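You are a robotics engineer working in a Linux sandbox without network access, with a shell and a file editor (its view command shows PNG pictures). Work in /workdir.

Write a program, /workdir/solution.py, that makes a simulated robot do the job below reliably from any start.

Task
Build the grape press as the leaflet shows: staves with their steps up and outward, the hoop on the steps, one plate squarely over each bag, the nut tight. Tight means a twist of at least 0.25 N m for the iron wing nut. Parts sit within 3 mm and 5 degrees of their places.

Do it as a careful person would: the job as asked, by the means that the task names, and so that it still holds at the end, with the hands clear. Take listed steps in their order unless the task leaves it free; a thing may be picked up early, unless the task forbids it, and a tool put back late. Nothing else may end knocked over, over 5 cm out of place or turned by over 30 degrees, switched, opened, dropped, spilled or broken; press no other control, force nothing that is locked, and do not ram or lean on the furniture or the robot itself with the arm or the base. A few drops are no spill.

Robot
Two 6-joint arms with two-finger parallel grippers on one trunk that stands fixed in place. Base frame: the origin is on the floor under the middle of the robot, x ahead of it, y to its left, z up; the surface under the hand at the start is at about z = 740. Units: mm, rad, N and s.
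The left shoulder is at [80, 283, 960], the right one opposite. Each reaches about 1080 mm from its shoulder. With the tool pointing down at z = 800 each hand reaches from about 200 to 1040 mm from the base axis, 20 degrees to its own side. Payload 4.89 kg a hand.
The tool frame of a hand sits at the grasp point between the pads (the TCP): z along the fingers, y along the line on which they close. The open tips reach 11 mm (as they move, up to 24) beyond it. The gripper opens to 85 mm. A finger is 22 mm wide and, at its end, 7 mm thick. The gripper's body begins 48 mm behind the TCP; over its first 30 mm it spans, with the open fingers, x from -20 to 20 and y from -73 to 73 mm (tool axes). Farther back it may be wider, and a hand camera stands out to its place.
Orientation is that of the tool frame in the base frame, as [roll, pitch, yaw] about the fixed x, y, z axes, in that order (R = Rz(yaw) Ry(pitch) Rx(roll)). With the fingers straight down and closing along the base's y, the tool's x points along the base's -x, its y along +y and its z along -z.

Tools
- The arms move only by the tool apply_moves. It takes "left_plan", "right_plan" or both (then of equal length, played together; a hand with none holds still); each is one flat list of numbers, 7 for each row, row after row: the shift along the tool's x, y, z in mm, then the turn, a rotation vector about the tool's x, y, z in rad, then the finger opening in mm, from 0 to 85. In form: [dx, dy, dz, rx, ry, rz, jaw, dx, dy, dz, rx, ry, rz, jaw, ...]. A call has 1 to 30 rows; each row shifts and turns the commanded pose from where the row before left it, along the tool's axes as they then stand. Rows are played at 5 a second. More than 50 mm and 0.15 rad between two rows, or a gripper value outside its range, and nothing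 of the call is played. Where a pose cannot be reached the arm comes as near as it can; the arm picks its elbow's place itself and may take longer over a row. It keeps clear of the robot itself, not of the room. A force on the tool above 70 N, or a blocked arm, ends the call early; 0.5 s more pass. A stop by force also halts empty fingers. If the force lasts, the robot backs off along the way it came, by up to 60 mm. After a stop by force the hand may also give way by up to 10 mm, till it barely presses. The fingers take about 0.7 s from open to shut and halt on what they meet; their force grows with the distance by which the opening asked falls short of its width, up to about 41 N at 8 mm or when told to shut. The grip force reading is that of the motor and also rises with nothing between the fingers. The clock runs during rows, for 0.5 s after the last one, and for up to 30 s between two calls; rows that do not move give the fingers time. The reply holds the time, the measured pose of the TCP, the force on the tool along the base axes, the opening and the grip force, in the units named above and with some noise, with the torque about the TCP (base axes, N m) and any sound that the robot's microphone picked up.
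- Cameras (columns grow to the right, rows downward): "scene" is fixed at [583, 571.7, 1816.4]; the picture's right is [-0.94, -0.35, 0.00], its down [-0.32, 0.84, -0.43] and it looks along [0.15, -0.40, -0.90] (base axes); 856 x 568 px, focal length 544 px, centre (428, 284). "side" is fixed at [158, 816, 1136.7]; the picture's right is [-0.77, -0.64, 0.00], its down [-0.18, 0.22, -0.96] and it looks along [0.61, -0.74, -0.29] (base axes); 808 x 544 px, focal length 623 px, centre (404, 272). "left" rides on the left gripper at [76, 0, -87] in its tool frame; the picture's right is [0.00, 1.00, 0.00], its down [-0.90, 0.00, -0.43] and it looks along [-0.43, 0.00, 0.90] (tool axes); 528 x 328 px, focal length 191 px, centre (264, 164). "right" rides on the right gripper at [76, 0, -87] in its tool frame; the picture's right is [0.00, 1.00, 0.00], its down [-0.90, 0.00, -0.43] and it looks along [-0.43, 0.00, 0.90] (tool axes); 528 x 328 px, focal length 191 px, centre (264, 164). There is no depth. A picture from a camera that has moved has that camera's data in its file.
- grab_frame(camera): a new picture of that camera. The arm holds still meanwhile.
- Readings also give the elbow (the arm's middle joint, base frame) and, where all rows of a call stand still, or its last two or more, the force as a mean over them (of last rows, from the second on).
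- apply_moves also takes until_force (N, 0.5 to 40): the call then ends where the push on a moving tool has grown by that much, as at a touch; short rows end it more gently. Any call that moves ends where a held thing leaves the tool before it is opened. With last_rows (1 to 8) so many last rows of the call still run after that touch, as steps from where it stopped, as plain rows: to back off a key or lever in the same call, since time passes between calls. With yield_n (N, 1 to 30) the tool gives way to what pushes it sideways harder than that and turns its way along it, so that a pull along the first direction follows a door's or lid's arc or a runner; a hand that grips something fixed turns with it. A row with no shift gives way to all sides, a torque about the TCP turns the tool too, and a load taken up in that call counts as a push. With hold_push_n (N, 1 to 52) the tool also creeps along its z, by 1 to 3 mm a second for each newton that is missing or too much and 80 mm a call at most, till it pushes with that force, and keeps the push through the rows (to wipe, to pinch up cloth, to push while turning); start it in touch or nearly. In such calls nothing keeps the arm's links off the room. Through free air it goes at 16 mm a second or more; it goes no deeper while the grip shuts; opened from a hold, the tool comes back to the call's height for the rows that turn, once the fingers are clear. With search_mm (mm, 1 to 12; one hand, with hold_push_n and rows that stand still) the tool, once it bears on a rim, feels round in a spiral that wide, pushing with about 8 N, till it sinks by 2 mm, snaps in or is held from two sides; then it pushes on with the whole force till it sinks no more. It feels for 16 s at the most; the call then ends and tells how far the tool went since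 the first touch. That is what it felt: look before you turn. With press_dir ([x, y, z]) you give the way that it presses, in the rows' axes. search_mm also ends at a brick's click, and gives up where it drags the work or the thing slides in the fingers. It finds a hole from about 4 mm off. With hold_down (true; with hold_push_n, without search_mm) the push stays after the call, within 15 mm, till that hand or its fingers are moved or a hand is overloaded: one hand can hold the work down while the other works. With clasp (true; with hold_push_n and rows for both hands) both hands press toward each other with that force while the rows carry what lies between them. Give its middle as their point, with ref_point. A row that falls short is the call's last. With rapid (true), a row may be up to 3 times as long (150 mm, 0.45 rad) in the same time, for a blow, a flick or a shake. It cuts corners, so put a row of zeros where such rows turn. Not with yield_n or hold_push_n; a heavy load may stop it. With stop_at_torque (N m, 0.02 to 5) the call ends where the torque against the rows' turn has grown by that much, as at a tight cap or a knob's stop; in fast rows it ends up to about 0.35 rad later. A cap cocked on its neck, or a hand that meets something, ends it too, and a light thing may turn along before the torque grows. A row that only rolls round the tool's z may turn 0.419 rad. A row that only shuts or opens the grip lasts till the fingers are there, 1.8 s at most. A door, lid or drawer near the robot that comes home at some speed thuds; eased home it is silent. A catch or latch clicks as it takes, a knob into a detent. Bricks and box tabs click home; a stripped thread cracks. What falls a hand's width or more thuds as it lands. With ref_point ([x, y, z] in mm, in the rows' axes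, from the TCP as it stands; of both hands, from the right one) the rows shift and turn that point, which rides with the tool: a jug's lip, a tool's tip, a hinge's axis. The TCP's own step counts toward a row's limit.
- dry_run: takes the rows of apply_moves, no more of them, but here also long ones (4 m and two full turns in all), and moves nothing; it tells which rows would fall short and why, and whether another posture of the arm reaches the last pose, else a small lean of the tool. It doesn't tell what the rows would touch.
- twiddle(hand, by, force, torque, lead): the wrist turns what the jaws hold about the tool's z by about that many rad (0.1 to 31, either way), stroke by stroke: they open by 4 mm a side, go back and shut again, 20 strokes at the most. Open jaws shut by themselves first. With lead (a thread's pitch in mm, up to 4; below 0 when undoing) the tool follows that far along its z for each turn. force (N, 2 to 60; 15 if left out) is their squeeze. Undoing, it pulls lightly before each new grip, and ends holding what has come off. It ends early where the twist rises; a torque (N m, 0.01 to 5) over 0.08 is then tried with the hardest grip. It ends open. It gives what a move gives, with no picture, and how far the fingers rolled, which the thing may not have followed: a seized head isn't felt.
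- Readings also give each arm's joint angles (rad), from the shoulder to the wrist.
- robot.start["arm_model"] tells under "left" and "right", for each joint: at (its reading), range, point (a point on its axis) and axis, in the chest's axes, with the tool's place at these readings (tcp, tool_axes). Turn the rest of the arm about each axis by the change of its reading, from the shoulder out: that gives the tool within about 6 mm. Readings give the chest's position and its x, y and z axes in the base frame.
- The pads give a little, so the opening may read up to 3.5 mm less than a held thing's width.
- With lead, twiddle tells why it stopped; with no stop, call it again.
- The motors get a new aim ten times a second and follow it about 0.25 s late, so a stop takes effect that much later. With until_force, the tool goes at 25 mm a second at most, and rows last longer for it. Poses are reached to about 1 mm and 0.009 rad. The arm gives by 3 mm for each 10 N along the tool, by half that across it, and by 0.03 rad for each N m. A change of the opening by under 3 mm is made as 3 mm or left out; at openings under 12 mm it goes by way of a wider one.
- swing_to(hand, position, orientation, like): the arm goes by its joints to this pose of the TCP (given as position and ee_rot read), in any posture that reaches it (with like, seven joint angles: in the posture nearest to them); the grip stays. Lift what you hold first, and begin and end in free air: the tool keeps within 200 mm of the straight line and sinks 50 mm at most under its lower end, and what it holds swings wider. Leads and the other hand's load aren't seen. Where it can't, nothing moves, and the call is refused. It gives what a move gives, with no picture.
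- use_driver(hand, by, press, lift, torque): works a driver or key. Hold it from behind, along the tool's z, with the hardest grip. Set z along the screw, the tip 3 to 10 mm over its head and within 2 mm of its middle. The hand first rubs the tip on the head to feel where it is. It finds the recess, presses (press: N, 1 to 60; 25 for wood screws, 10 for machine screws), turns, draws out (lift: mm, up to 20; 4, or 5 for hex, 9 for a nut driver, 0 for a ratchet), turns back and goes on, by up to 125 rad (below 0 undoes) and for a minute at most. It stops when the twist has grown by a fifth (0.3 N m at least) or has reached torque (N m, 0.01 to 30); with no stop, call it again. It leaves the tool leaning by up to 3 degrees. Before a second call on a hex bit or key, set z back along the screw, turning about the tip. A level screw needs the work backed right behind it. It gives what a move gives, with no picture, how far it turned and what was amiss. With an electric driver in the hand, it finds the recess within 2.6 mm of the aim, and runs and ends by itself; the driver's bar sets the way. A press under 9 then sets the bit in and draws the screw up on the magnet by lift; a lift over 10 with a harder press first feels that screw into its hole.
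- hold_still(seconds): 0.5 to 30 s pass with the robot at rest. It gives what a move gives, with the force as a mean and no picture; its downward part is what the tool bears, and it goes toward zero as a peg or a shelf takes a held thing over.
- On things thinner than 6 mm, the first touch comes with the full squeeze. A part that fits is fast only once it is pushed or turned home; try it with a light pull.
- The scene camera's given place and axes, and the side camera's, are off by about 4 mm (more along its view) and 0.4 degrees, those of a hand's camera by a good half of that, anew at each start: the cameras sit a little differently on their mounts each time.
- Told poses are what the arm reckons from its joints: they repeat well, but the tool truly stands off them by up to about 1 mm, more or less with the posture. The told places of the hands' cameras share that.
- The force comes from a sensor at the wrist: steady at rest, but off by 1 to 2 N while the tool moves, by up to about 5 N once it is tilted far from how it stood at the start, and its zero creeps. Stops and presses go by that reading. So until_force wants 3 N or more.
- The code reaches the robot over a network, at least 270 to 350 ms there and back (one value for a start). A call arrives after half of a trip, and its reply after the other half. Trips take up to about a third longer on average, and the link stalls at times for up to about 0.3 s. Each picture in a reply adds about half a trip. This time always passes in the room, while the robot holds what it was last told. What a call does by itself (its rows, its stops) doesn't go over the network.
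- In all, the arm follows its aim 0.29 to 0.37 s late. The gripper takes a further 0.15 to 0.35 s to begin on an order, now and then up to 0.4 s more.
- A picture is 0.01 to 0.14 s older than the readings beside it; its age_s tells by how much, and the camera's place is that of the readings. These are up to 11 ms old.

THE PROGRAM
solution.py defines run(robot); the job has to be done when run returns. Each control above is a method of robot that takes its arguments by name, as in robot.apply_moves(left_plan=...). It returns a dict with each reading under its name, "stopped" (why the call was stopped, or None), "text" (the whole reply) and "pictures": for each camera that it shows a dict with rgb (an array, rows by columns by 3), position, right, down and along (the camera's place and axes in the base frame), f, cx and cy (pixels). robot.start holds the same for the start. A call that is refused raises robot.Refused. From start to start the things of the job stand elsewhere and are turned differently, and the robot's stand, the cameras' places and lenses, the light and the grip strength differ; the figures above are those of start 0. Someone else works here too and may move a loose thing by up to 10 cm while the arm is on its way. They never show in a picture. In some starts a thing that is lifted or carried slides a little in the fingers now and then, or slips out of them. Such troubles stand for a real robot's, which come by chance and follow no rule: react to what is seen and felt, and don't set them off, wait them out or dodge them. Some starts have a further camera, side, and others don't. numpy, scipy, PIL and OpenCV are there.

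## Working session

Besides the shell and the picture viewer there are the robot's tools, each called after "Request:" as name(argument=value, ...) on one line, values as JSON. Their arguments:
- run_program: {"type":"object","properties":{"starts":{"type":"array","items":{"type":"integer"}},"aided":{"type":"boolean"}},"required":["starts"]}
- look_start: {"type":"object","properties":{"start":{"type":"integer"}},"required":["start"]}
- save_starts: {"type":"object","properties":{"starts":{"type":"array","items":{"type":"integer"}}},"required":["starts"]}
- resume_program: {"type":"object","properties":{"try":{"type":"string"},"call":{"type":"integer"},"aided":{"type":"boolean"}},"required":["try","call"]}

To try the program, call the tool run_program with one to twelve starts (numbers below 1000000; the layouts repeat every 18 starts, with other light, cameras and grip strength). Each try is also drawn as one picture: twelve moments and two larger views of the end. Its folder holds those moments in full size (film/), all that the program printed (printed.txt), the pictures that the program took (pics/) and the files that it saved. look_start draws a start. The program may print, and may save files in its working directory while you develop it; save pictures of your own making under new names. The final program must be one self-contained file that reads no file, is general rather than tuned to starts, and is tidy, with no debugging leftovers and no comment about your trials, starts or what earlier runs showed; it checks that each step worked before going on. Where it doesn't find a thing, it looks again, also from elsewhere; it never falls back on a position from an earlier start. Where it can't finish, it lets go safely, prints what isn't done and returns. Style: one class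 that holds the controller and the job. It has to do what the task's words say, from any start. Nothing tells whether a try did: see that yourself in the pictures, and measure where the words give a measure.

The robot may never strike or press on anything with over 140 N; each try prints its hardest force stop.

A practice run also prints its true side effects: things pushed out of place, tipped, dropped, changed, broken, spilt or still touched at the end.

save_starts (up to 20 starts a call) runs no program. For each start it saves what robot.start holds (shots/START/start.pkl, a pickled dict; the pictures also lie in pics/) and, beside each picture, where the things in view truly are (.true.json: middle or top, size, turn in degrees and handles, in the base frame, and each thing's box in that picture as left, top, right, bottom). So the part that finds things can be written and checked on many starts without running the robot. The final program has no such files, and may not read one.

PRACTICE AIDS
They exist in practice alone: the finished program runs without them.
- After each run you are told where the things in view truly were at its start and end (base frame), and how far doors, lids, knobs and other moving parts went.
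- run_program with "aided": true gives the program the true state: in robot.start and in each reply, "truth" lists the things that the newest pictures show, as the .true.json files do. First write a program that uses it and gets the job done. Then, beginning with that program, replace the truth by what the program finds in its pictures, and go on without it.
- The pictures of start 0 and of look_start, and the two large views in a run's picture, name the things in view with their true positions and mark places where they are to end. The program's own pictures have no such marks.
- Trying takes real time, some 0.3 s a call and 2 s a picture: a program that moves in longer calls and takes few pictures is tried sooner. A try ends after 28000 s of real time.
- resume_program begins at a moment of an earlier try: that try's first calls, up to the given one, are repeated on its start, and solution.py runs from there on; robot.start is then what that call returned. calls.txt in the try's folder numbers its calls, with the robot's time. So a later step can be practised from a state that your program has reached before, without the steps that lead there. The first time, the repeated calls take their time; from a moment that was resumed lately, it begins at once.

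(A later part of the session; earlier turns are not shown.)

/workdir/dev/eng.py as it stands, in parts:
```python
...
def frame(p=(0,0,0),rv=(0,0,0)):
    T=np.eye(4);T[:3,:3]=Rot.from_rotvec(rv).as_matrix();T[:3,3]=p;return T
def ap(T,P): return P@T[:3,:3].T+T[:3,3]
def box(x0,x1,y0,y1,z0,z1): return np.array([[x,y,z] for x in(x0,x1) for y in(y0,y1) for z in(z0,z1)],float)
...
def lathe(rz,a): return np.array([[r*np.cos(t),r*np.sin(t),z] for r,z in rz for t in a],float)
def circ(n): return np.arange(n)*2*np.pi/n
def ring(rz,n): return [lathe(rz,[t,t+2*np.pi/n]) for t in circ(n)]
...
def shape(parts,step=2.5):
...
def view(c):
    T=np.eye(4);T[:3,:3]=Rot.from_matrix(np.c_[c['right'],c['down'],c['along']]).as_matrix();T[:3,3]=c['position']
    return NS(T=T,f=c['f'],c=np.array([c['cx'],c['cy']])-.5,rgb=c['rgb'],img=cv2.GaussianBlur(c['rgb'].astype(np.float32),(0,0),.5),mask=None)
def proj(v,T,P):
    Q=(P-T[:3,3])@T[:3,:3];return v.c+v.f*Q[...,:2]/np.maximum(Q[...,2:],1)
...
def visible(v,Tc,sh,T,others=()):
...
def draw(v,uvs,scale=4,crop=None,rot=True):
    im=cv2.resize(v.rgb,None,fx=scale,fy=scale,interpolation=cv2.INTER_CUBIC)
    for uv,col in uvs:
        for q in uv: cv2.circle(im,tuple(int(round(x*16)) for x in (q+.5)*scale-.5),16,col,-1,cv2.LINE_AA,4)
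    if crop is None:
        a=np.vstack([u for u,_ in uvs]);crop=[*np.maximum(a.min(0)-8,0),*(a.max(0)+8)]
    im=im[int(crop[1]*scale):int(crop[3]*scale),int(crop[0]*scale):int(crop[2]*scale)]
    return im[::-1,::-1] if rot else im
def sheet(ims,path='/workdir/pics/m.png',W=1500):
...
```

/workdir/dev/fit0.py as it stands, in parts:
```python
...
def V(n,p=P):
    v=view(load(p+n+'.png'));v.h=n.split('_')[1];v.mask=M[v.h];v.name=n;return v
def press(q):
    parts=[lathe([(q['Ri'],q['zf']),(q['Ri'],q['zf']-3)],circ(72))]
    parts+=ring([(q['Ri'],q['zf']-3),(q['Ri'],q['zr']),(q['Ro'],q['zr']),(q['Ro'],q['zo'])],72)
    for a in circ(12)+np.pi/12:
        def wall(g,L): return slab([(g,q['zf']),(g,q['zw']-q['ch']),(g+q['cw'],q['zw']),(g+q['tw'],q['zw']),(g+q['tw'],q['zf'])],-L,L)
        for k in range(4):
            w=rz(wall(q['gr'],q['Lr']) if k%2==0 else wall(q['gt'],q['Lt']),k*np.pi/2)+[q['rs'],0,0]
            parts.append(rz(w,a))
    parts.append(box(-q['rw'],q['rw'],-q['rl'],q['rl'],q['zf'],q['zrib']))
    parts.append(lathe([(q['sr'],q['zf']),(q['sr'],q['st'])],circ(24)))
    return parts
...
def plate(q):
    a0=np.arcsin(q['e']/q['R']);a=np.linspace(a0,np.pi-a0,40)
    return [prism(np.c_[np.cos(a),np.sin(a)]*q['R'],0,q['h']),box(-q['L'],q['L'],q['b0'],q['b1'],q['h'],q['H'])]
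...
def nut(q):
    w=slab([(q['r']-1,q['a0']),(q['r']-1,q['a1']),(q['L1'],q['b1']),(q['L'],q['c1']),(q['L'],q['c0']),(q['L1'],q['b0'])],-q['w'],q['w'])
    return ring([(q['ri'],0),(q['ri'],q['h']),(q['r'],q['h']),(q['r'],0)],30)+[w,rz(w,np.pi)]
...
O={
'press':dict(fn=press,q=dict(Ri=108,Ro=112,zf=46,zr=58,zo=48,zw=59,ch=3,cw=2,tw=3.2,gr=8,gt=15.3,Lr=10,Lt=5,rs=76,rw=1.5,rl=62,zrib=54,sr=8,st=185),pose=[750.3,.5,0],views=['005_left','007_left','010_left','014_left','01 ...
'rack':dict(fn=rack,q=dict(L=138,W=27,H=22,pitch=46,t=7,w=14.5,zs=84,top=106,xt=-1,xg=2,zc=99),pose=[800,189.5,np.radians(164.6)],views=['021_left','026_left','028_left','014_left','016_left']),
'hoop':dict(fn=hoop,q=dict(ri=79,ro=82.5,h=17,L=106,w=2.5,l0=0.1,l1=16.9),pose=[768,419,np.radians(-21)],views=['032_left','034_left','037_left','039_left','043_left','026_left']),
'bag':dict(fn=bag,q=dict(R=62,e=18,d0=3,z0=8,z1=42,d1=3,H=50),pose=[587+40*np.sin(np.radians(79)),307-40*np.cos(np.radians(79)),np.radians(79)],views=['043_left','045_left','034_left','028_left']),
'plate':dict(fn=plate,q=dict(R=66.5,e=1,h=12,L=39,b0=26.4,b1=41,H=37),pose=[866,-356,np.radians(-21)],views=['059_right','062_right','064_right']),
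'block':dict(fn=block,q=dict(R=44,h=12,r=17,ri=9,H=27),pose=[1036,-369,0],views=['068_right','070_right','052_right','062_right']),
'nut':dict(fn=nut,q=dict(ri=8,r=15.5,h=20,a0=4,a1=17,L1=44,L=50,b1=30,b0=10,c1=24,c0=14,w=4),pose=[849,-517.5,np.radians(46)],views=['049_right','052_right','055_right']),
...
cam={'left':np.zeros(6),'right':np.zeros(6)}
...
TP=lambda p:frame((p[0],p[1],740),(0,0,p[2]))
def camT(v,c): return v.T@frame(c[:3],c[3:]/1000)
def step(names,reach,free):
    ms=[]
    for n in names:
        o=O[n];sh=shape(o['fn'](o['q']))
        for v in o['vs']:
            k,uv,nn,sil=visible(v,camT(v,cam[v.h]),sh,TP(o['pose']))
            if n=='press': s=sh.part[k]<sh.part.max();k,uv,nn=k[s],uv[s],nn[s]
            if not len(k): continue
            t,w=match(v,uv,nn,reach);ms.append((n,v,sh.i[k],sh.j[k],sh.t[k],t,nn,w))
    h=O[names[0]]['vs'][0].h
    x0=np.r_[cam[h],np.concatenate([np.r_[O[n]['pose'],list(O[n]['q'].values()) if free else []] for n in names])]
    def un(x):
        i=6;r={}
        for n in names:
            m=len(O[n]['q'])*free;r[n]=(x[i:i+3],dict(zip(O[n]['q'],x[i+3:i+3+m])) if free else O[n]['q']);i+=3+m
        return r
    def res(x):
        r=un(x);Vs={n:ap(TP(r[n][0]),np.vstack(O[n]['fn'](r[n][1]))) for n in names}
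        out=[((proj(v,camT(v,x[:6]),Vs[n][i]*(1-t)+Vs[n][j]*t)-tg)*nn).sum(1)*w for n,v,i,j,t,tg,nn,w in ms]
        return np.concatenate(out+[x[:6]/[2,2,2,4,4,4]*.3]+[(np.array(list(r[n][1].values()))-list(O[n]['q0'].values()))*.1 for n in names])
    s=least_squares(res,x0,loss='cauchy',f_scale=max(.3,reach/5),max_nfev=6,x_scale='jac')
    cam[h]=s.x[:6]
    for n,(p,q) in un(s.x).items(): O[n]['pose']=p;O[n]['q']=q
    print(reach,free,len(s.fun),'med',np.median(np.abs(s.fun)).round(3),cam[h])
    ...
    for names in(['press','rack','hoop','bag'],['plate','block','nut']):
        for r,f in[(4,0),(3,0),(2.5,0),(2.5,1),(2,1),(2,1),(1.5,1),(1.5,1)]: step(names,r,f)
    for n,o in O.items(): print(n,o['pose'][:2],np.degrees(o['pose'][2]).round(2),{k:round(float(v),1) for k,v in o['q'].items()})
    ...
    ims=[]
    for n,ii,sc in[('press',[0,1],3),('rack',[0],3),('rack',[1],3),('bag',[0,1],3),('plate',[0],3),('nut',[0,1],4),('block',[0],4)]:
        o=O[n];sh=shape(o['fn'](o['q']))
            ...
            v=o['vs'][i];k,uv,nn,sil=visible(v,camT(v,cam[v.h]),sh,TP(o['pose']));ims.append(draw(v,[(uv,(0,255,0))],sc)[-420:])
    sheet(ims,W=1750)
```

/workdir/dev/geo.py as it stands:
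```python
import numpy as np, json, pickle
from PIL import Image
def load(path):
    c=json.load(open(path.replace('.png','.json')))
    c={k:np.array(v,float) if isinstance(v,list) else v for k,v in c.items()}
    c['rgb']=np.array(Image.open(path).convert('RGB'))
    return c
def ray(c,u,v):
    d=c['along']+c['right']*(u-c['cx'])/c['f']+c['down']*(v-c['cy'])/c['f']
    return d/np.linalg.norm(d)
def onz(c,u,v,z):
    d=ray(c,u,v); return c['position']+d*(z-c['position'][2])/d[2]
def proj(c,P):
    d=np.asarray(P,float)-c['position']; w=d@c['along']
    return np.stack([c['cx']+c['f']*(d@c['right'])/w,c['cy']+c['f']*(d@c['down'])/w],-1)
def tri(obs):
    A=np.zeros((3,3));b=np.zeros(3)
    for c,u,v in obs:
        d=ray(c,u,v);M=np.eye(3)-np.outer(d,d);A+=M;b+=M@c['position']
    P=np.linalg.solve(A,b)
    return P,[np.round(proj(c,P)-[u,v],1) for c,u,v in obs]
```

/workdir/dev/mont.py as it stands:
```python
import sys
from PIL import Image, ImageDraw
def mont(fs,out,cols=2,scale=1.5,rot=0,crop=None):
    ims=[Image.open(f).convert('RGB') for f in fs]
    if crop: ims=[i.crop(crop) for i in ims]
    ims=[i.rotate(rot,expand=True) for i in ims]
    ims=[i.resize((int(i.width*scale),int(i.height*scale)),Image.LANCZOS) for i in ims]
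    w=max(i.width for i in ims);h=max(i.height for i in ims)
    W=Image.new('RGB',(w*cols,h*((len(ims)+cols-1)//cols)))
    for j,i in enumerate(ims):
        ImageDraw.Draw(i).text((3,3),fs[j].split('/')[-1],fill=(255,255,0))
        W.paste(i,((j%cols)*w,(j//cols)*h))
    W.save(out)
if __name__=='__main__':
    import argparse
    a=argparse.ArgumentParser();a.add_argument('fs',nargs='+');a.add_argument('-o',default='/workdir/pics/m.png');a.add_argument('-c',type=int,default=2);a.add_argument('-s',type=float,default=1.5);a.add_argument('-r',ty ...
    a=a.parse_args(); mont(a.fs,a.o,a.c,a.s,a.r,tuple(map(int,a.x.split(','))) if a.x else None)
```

View /workdir/pics/m.png

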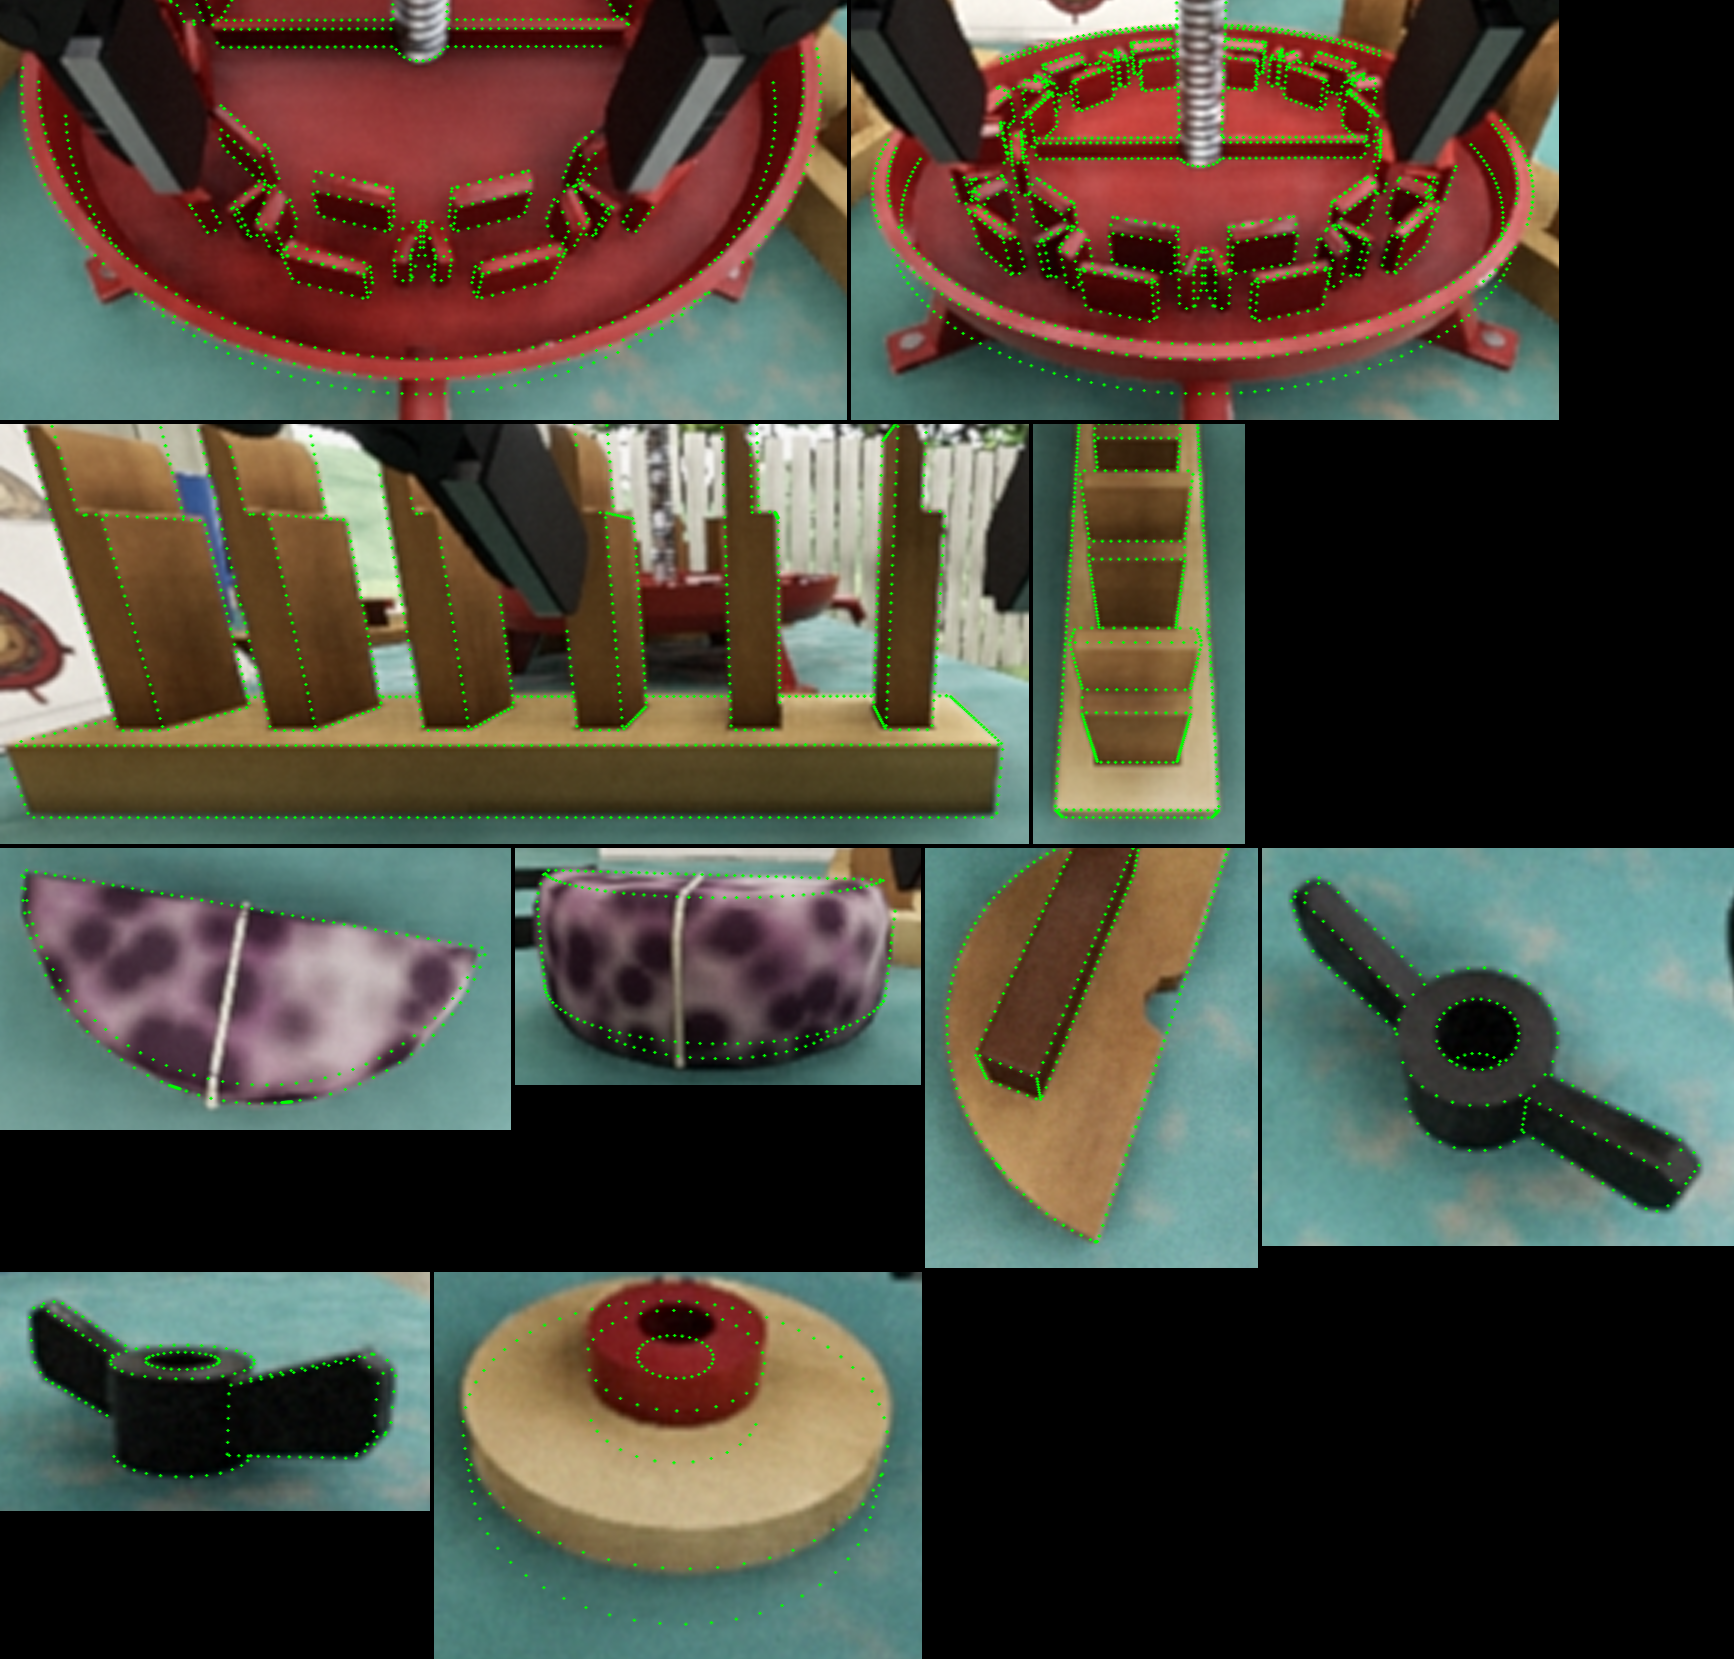

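```bash
cd /workdir/dev; python3 - <<'E'
import re
s=open('fit0.py').read()
s=s.replace("parts+=ring([(q['Ri'],q['zf']-3),(q['Ri'],q['zr']),(q['Ro'],q['zr']),(q['Ro'],q['zo'])],72)","parts+=ring([(q['Rf'],q['zf']),(q['Ri'],q['zr']),(q['Ro'],q['zr']),(q['Rb'],q['zo']),(q['Rf'],q['zf']-3)],72)")
s=s.replace("lathe([(q['Ri'],q['zf']),(q['Ri'],q['zf']-3)],circ(72))","lathe([(q['Rf']+1,q['zf']),(q['Rf']-1,q['zf']-3)],circ(72))")
s=s.replace("Ri=108,Ro=112,zf=46,zr=58,zo=48,zw=59,ch=3,cw=2,tw=3.2","Ri=107.7,Rf=105,Rb=109,Ro=112,zf=45,zr=58,zo=46,zw=59,ch=3,cw=3,tw=4")
s=s.replace("pose=[1036,-369,0]","pose=[1050,-371,0]").replace("R=44,h=12,r=17,ri=9,H=27","R=47,h=14,r=19,ri=9.5,H=29")
s=s.replace("xt=-1,xg=2,zc=99","xt=-2,xg=1,zc=100")
s=s.replace("            if not len(k): continue","            if n=='bag': k,uv,nn=k[sil],uv[sil],nn[sil]\n            if not len(k): continue")
s=s.replace("for r,f in[(4,0),","for r,f in[(6,0),(4,0),")
s=s.replace("[('press',[0,1],3),('rack',[0],3),('rack',[1],3),('bag',[0,1],3),('plate',[0],3),('nut',[0,1],4),('block',[0],4)]","[('press',[1],3),('bag',[1],3),('plate',[2],3),('block',[0,1],4)]")
s=s.replace("    sheet(ims,W=1750)","""    o=O['rack'];sh=shape(o['fn'](o['q']),1.5);v=o['vs'][0];k,uv,nn,sil=visible(v,camT(v,cam[v.h]),sh,TP(o['pose']));ims.append(draw(v,[(uv,(0,255,0))],8,(205,215,295,265)))
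    o=O['press'];sh=shape(o['fn'](o['q']))
    for v in [o['vs'][4],V('022_left','../runs/003_start0/pics/'),V('020_left','../runs/003_start0/pics/')]:
        v.mask=None;k,uv,nn,sil=visible(v,camT(v,cam[v.h]),sh,TP(o['pose']));s=sh.part[k]==sh.part.max();ims.append(draw(v,[(uv[s],(0,255,0))],5))
    sheet(ims,W=1600)""")
open('fit0.py','w').write(s)
E
python3 fit0.py | tail -9
```

```text
1.5 1 2225 med 0.158 [-0.14  1.07 -3.43  0.19 -0.59 -1.03]
1.5 1 2238 med 0.154 [-0.14  1.08 -3.44  0.2  -0.56 -1.  ]
press [750.14  -0.54] 0.05 {'Ri': 107.8, 'Rf': 100.9, 'Rb': 106.3, 'Ro': 112.2, 'zf': 44.7, 'zr': 58.1, 'zo': 41.5, 'zw': 59.0, 'ch': 2.8, 'cw': 3.9, 'tw': 3.8, 'gr': 8.1, 'gt': 15.0, 'Lr': 9.9, 'Lt': 5.0, 'rs': 76.5, 'rw': 1.7, 'rl': 62.5, 'zrib': 52.7, 'sr': 8.0, 'st': 185.0}
rack [799.59 189.18] 164.72 {'L': 137.6, 'W': 27.9, 'H': 21.5, 'pitch': 45.9, 't': 6.9, 'w': 14.0, 'zs': 83.3, 'top': 105.4, 'xt': -1.7, 'xg': 0.7, 'zc': 99.1}
hoop [767.88 418.14] -20.48 {'ri': 79.4, 'ro': 82.3, 'h': 16.1, 'L': 105.7, 'w': 2.7, 'l0': 0.5, 'l1': 15.5}
bag [626.32 296.43] 79.62 {'R': 62.5, 'e': 19.2, 'd0': 3.4, 'z0': 7.7, 'z1': 41.0, 'd1': 3.2, 'H': 49.5}
plate [ 865.96 -355.88] -21.06 {'R': 66.2, 'e': 0.8, 'h': 13.3, 'L': 39.5, 'b0': 26.5, 'b1': 42.1, 'H': 36.4}
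block [1054.42 -371.2 ] 11.2 {'R': 48.2, 'h': 11.8, 'r': 19.7, 'ri': 8.5, 'H': 25.7}
nut [ 849.9  -517.79] 48.48 {'ri': 8.3, 'r': 16.0, 'h': 21.7, 'a0': 4.0, 'a1': 19.1, 'L1': 44.9, 'L': 49.6, 'b1': 29.7, 'b0': 10.6, 'c1': 18.1, 'c0': 26.3, 'w': 3.4}
```

View /workdir/pics/m.png

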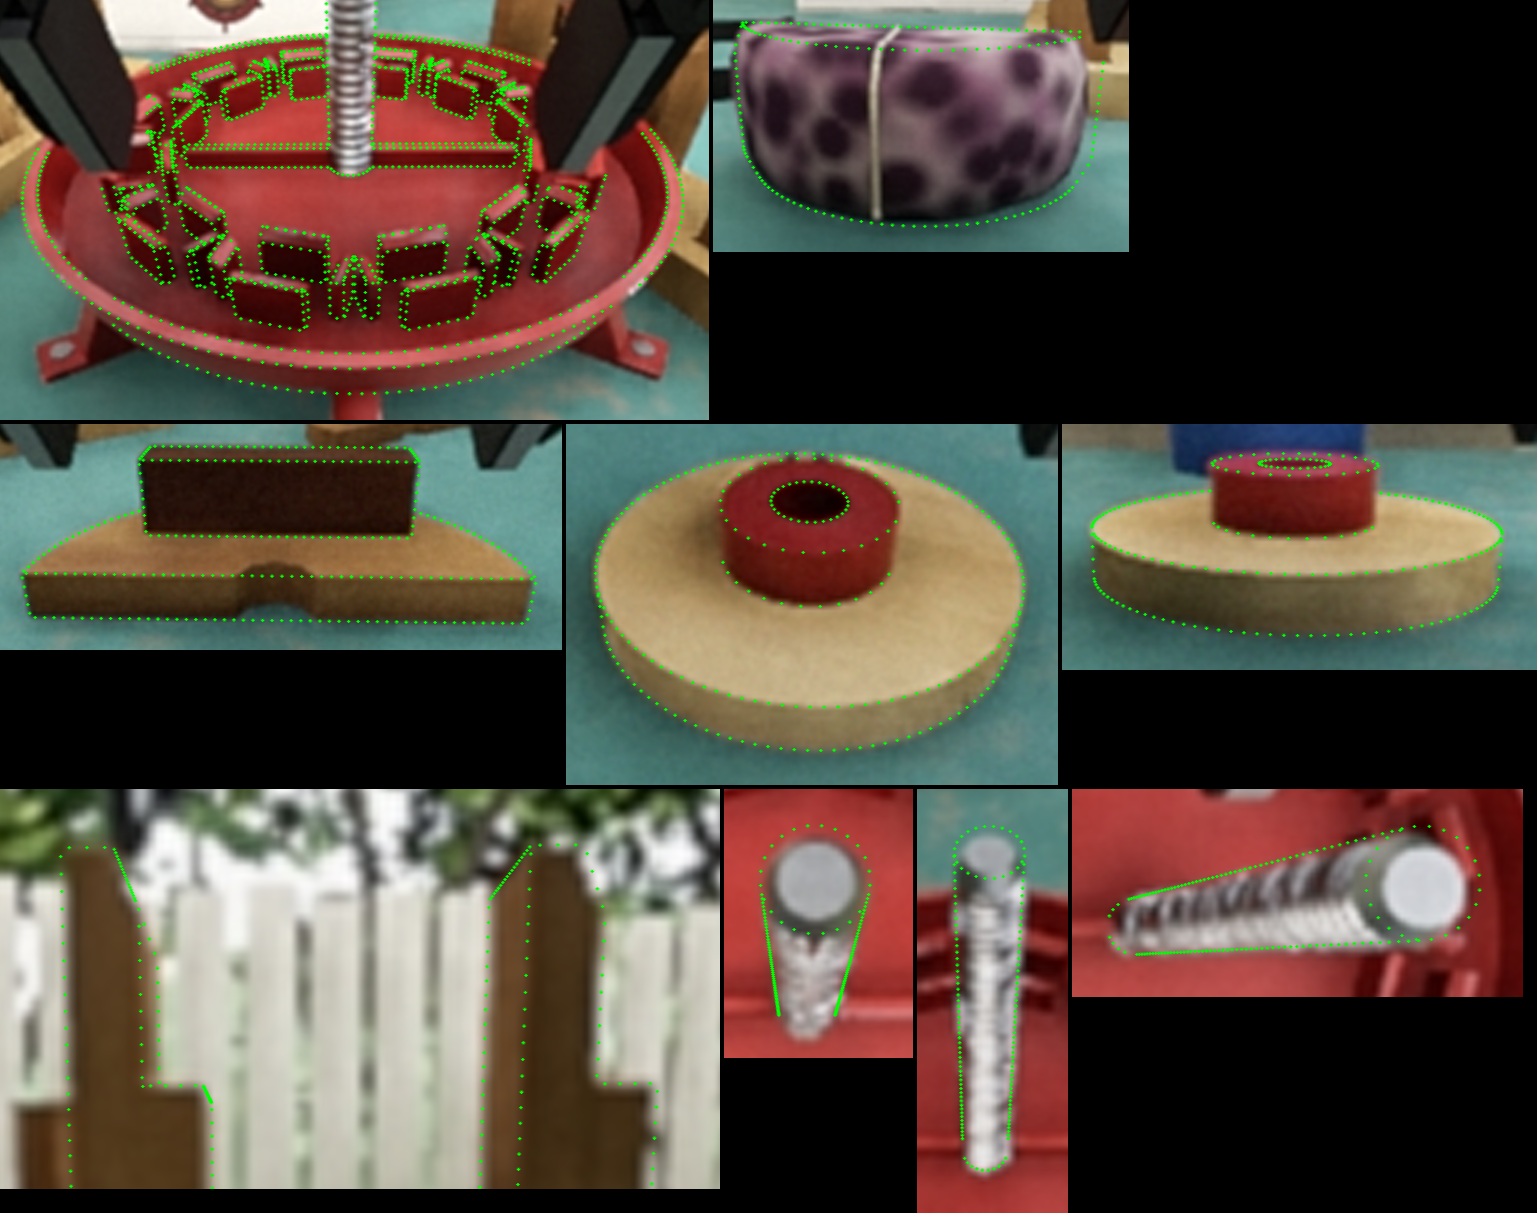

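```bash
cd /workdir
cd dev; python3 - <<'E'
import pickle,numpy as np,cv2,json
from geo import *
np.set_printoptions(precision=1,suppress=True,linewidth=200)
H=np.zeros((3,300,300));N=np.zeros((3,300,300));C=np.zeros((3,300,300,3))
for s in range(18):
    d=pickle.load(open(f'../shots/{s}/start.pkl','rb'))
    o=[]
    for c,p in d['pictures'].items():
        rgb=p['rgb'].astype(np.float32);h,w=rgb.shape[:2]
        u,v=np.meshgrid(np.arange(w)+.5,np.arange(h)+.5)
        D=p['along']+p['right']*((u-p['cx'])/p['f'])[...,None]+p['down']*((v-p['cy'])/p['f'])[...,None]
        P=p['position']+D*((750-p['position'][2])/D[...,2])[...,None]
        m=(D[...,2]<0)&(P[...,0]>560)&(P[...,0]<1000)&(abs(P[...,1])<500)
        L=np.log(cv2.GaussianBlur(rgb,(0,0),.8)+8);a=L[...,0]-L[...,1];b=L[...,2]-L[...,1];l=L.mean(2)
        t=m&(a<-.15)&(b>-.2)
        a0,b0,l0=np.median(a[t]),np.median(b[t]),np.median(l[t]);o.append(f'{c[:2]} f{p["f"]:.0f} {a0:.2f} {b0:.2f} {l0:.1f}')
        for k,(x,y) in enumerate([((a+1)*100,(b+1.8)*100),((a+1)*100,(l-l0+2.2)*100),((a-a0+.5)*100,(b-b0+1.8)*100)]):
            x=np.clip(x[m].astype(int),0,299);y=np.clip(y[m].astype(int),0,299)
            np.add.at(N[k],(y,x),1);np.add.at(C[k],(y,x),rgb[m])
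    print(s,np.array(d['chest position']),np.array(d['arm_model']['left']['point'][0]),np.array(d['left_position']),np.array(d['right_position']),' | '.join(o))
im=np.hstack([(C[k]/np.maximum(N[k],1)[...,None])*np.clip(np.log(N[k]+1)/5,0,1)[...,None]*1.3+(255*np.clip(1-np.log(N[k]+1)/5,0,1))[...,None] for k in range(3)])
im=np.clip(im,0,255).astype(np.uint8);im=cv2.resize(im,None,fx=1.6,fy=1.6)
for x in range(0,900,50): cv2.line(im,(int(x*1.6),0),(int(x*1.6),8),(0,0,0))
for y in range(30,300,50): cv2.line(im,(0,int(y*1.6)),(8,int(y*1.6)),(0,0,0))
cv2.imwrite('../pics/m.png',im[...,::-1])
E
```

```text
0 [ -0.1  -0.  960.1] [ 60. 420.   0.] [ 570.3  357.4 1145.4] [ 619.5 -210.2 1085.4] sc f544 -0.32 -0.05 4.9 | ri f191 -0.34 -0.04 5.0 | le f191 -0.32 -0.04 5.0 | si f623 -0.38 -0.06 5.1
1 [ -0.    0.2 960.1] [ 60. 420.   0.] [ 529.5  332.  1107. ] [ 547.2 -121.3 1128.8] sc f560 -0.34 -0.06 4.9 | ri f191 -0.40 -0.01 4.9 | le f191 -0.36 0.00 5.1 | si f721 -0.42 0.01 5.1
2 [ -0.    0.  959.9] [ 60. 420.   0.] [ 525.3  448.5 1071.4] [ 549.3 -110.7 1067. ] sc f561 -0.36 0.00 5.0 | ri f191 -0.38 0.00 5.1 | le f191 -0.37 -0.03 5.1 | si f619 -0.41 -0.00 5.0
3 [  0.   -0.1 960.1] [ 60. 420.   0.] [ 560.5  291.5 1092. ] [ 545.4 -129.7 1105.6] sc f608 -0.42 0.01 4.8 | ri f191 -0.46 -0.03 4.7 | le f191 -0.44 -0.04 4.8 | si f659 -0.47 -0.02 4.8
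4 [  0.1   0.1 960.1] [ 60. 420.   0.] [ 638.1  297.6 1081.5] [ 651.8 -258.3 1100.5] sc f535 -0.44 -0.04 4.8 | ri f191 -0.47 -0.03 4.8 | le f191 -0.43 -0.03 4.8 | si f678 -0.44 -0.05 4.9
5 [ -0.1  -0.1 960.1] [ 60. 420.   0.] [ 618.8  278.1 1102.6] [ 595.5 -234.3 1123.2] sc f714 -0.49 0.02 4.9 | ri f191 -0.43 0.01 5.0 | le f191 -0.43 0.03 4.9 | si f645 -0.44 -0.00 4.9
6 [ -0.1  -0.  959.8] [ 60. 420.   0.] [ 507.1  239.5 1115.8] [ 459.  -118.3 1168.7] sc f541 -0.45 -0.02 4.8 | ri f191 -0.46 -0.03 4.8 | le f191 -0.47 -0.04 4.8 | si f586 -0.48 -0.02 4.9
7 [ -0.   -0.1 960. ] [ 60. 420.   0.] [ 513.8  336.3 1064.7] [ 556.1  -71.2 1112.5] sc f583 -0.40 -0.00 4.7 | ri f191 -0.32 -0.04 4.7 | le f191 -0.44 0.04 4.8 | si f747 -0.40 0.03 4.7
8 [  0.2   0.1 960. ] [ 60. 420.   0.] [ 565.2  337.4 1155.1] [ 527.9 -188.7 1164.2] sc f505 -0.40 -0.02 4.9 | ri f191 -0.43 -0.05 5.0 | le f191 -0.43 -0.01 5.0 | si f622 -0.45 -0.02 4.9
9 [ -0.2   0.1 960.1] [ 60. 420.   0.] [ 545.3  129.6 1085. ] [ 501.3 -250.4 1121.3] sc f632 -0.46 0.00 4.8 | ri f191 -0.48 0.01 4.8 | le f191 -0.45 0.01 5.0 | si f747 -0.43 0.00 4.7
10 [  0.1   0.  960. ] [ 60. 420.   0.] [ 636.2  451.6 1095.1] [ 542.  -143.7 1156.5] sc f718 -0.42 0.02 4.8 | ri f191 -0.46 0.02 4.8 | le f191 -0.41 -0.01 4.7 | si f627 -0.48 0.02 4.8
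11 [ -0.2  -0.1 960.2] [ 60. 420.   0.] [ 526.2  193.9 1081.6] [ 597.  -252.4 1136.3] sc f667 -0.35 -0.02 5.2 | ri f191 -0.40 0.00 5.0 | le f191 -0.34 -0.01 5.1 | si f747 -0.43 0.01 5.0
12 [ -0.    0.1 960.1] [ 60. 420.   0.] [ 516.5  218.2 1170.7] [ 593.3 -235.  1121.2] sc f588 -0.46 -0.00 4.8 | ri f191 -0.49 0.04 4.9 | le f191 -0.45 0.01 4.9 | si f747 -0.45 -0.01 4.9
13 [ -0.1   0.  960.1] [ 60. 420.   0.] [ 454.2  329.5 1132.1] [ 554.3  -85.1 1097.4] sc f607 -0.51 0.01 4.7 | ri f191 -0.47 -0.01 4.8 | le f191 -0.45 -0.00 4.9 | si f534 -0.44 -0.01 4.9
14 [ -0.  -0. 960.] [ 60. 420.   0.] [ 568.2  320.  1114.2] [ 616.1 -125.4 1075.8] sc f594 -0.30 -0.03 5.1 | ri f191 -0.42 -0.02 4.9 | le f191 -0.39 -0.03 4.9 | si f612 -0.40 -0.01 4.9
15 [ -0.2   0.1 960. ] [ 60. 420.   0.] [ 498.3  257.5 1067.9] [ 539.8 -152.1 1167.3] sc f767 -0.41 -0.05 4.9 | ri f191 -0.48 -0.03 4.8 | le f191 -0.43 -0.02 5.0 | si f712 -0.45 -0.05 4.7
16 [ -0.1  -0.  960. ] [ 60. 420.   0.] [ 542.3  286.8 1080.2] [ 578.9 -191.  1074.2] sc f565 -0.33 -0.03 5.2 | ri f191 -0.35 -0.03 5.0 | le f191 -0.31 -0.05 5.2 | si f620 -0.36 -0.04 5.1
17 [  0.2   0.1 960.1] [ 60. 420.   0.] [ 510.3  231.6 1152.1] [ 540.6 -149.4 1116.6] sc f535 -0.26 -0.04 5.0 | ri f191 -0.39 -0.02 5.0 | le f191 -0.39 0.00 5.0 | si f722 -0.33 -0.03 5.0
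```

View /workdir/pics/m.png

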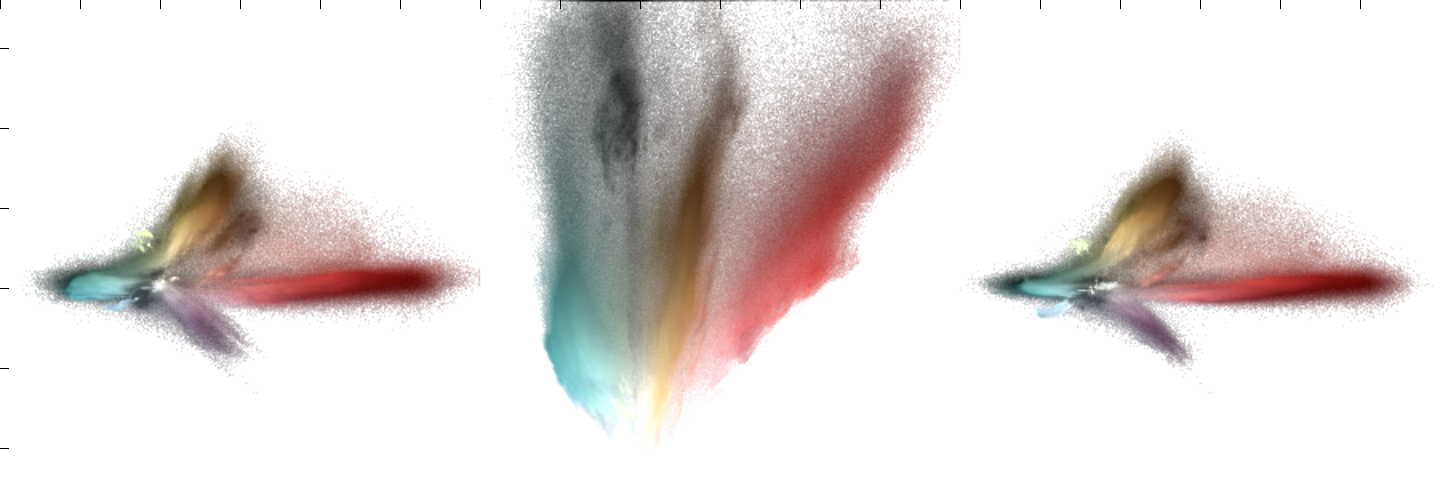

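```bash
cd /workdir/dev; cat > grip0.py <<'E'
from eng import *
import pickle
def tip_of(w): return 10.6+.93*(np.sqrt(57.15**2-(w/2-4.9)**2)-43)
def link(pts,r,half):
    return np.array([[x,y+r*np.cos(a),z+r*np.sin(a)] for y,z in pts for a in circ(8) for x in(-half,half)])
def gripper(w):
    d=w/2-4.9;tip=tip_of(w);th=np.arcsin(37.6/57.15)-np.arcsin(d/57.15)
    B=np.array([12.7+d,tip-44.5]);C=B+[17.9,-6.5];O=np.array([30.6,-83.5]);K=O+31.8*np.array([np.cos(th-.13),np.sin(th-.13)])
    side=[box(-11,11,w/2,w/2+7.5,tip-38,tip),link([B,C,(w/2+9,tip-22)],6,7.5),link([(12.7,-77),B],6,19.5),link([K,C],6.5,13.5),link([O,K],6.5,13.5)]
    return side+[p*[1,-1,1] for p in side]+[box(-20,20,-30,30,-90,-48),lathe([(30,-62),(38,-80),(38,-142)],circ(16)),box(60,95,-22,22,-118,-78),box(-62,-35,-22,22,-140,-100)]
def wire(im,v,T,parts,sc,crop):
    for p in parts:
        uv=(proj(v,v.T,ap(T,p))+.5-crop[:2])*sc
        cv2.polylines(im,[cv2.convexHull(uv.astype(np.int32))],True,(0,255,0),1,cv2.LINE_AA)
def show(v,T,w,sc,crop=None,n=99,g=.6):
    if crop is None:
        a=proj(v,v.T,ap(T,np.vstack(gripper(w))));crop=np.r_[np.maximum(a.min(0)-25,0),a.max(0)+25].astype(int)
    crop=np.array(crop)
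    im=cv2.resize((255*(v.rgb[crop[1]:crop[3],crop[0]:crop[2]]/255.)**g).astype(np.uint8),None,fx=sc,fy=sc,interpolation=cv2.INTER_CUBIC)
    wire(im,v,T,gripper(w)[:n],sc,crop);return im
if __name__=='__main__':
    ims=[]
    Tc=np.eye(4);a=np.radians(25.5);Tc[:3,:3]=np.c_[[0,1,0],[-np.cos(a),0,-np.sin(a)],[-np.sin(a),0,np.cos(a)]];Tc[:3,3]=[76,0,-87]
    for n,w in[('042',85.2),('047',40.4),('054',8.8)]:
        v=view(load(f'../runs/004_start0/pics/{n}_left.png'));T=v.T@np.linalg.inv(Tc);v.T=v.T@frame((-1.75,-.36,.92),np.array([.32,2.33,3.03])/1000)
        ims.append(show(v,T,w,1.1,(0,160,528,328),12,.45))
    for s,c,h in[(2,'scene','left'),(6,'scene','left'),(14,'scene','right'),(17,'scene','right'),(9,'scene','right')]:
        d=pickle.load(open(f'../shots/{s}/start.pkl','rb'));v=view(d['pictures'][c]);T=np.eye(4);T[:3,:3]=Rot.from_euler('xyz',d[h+'_ee_rot']).as_matrix();T[:3,3]=d[h+'_position']
        ims.append(show(v,T,85,2.2))
    sheet(ims,W=1760)
E
python3 grip0.py
```

```text
(no output)
```

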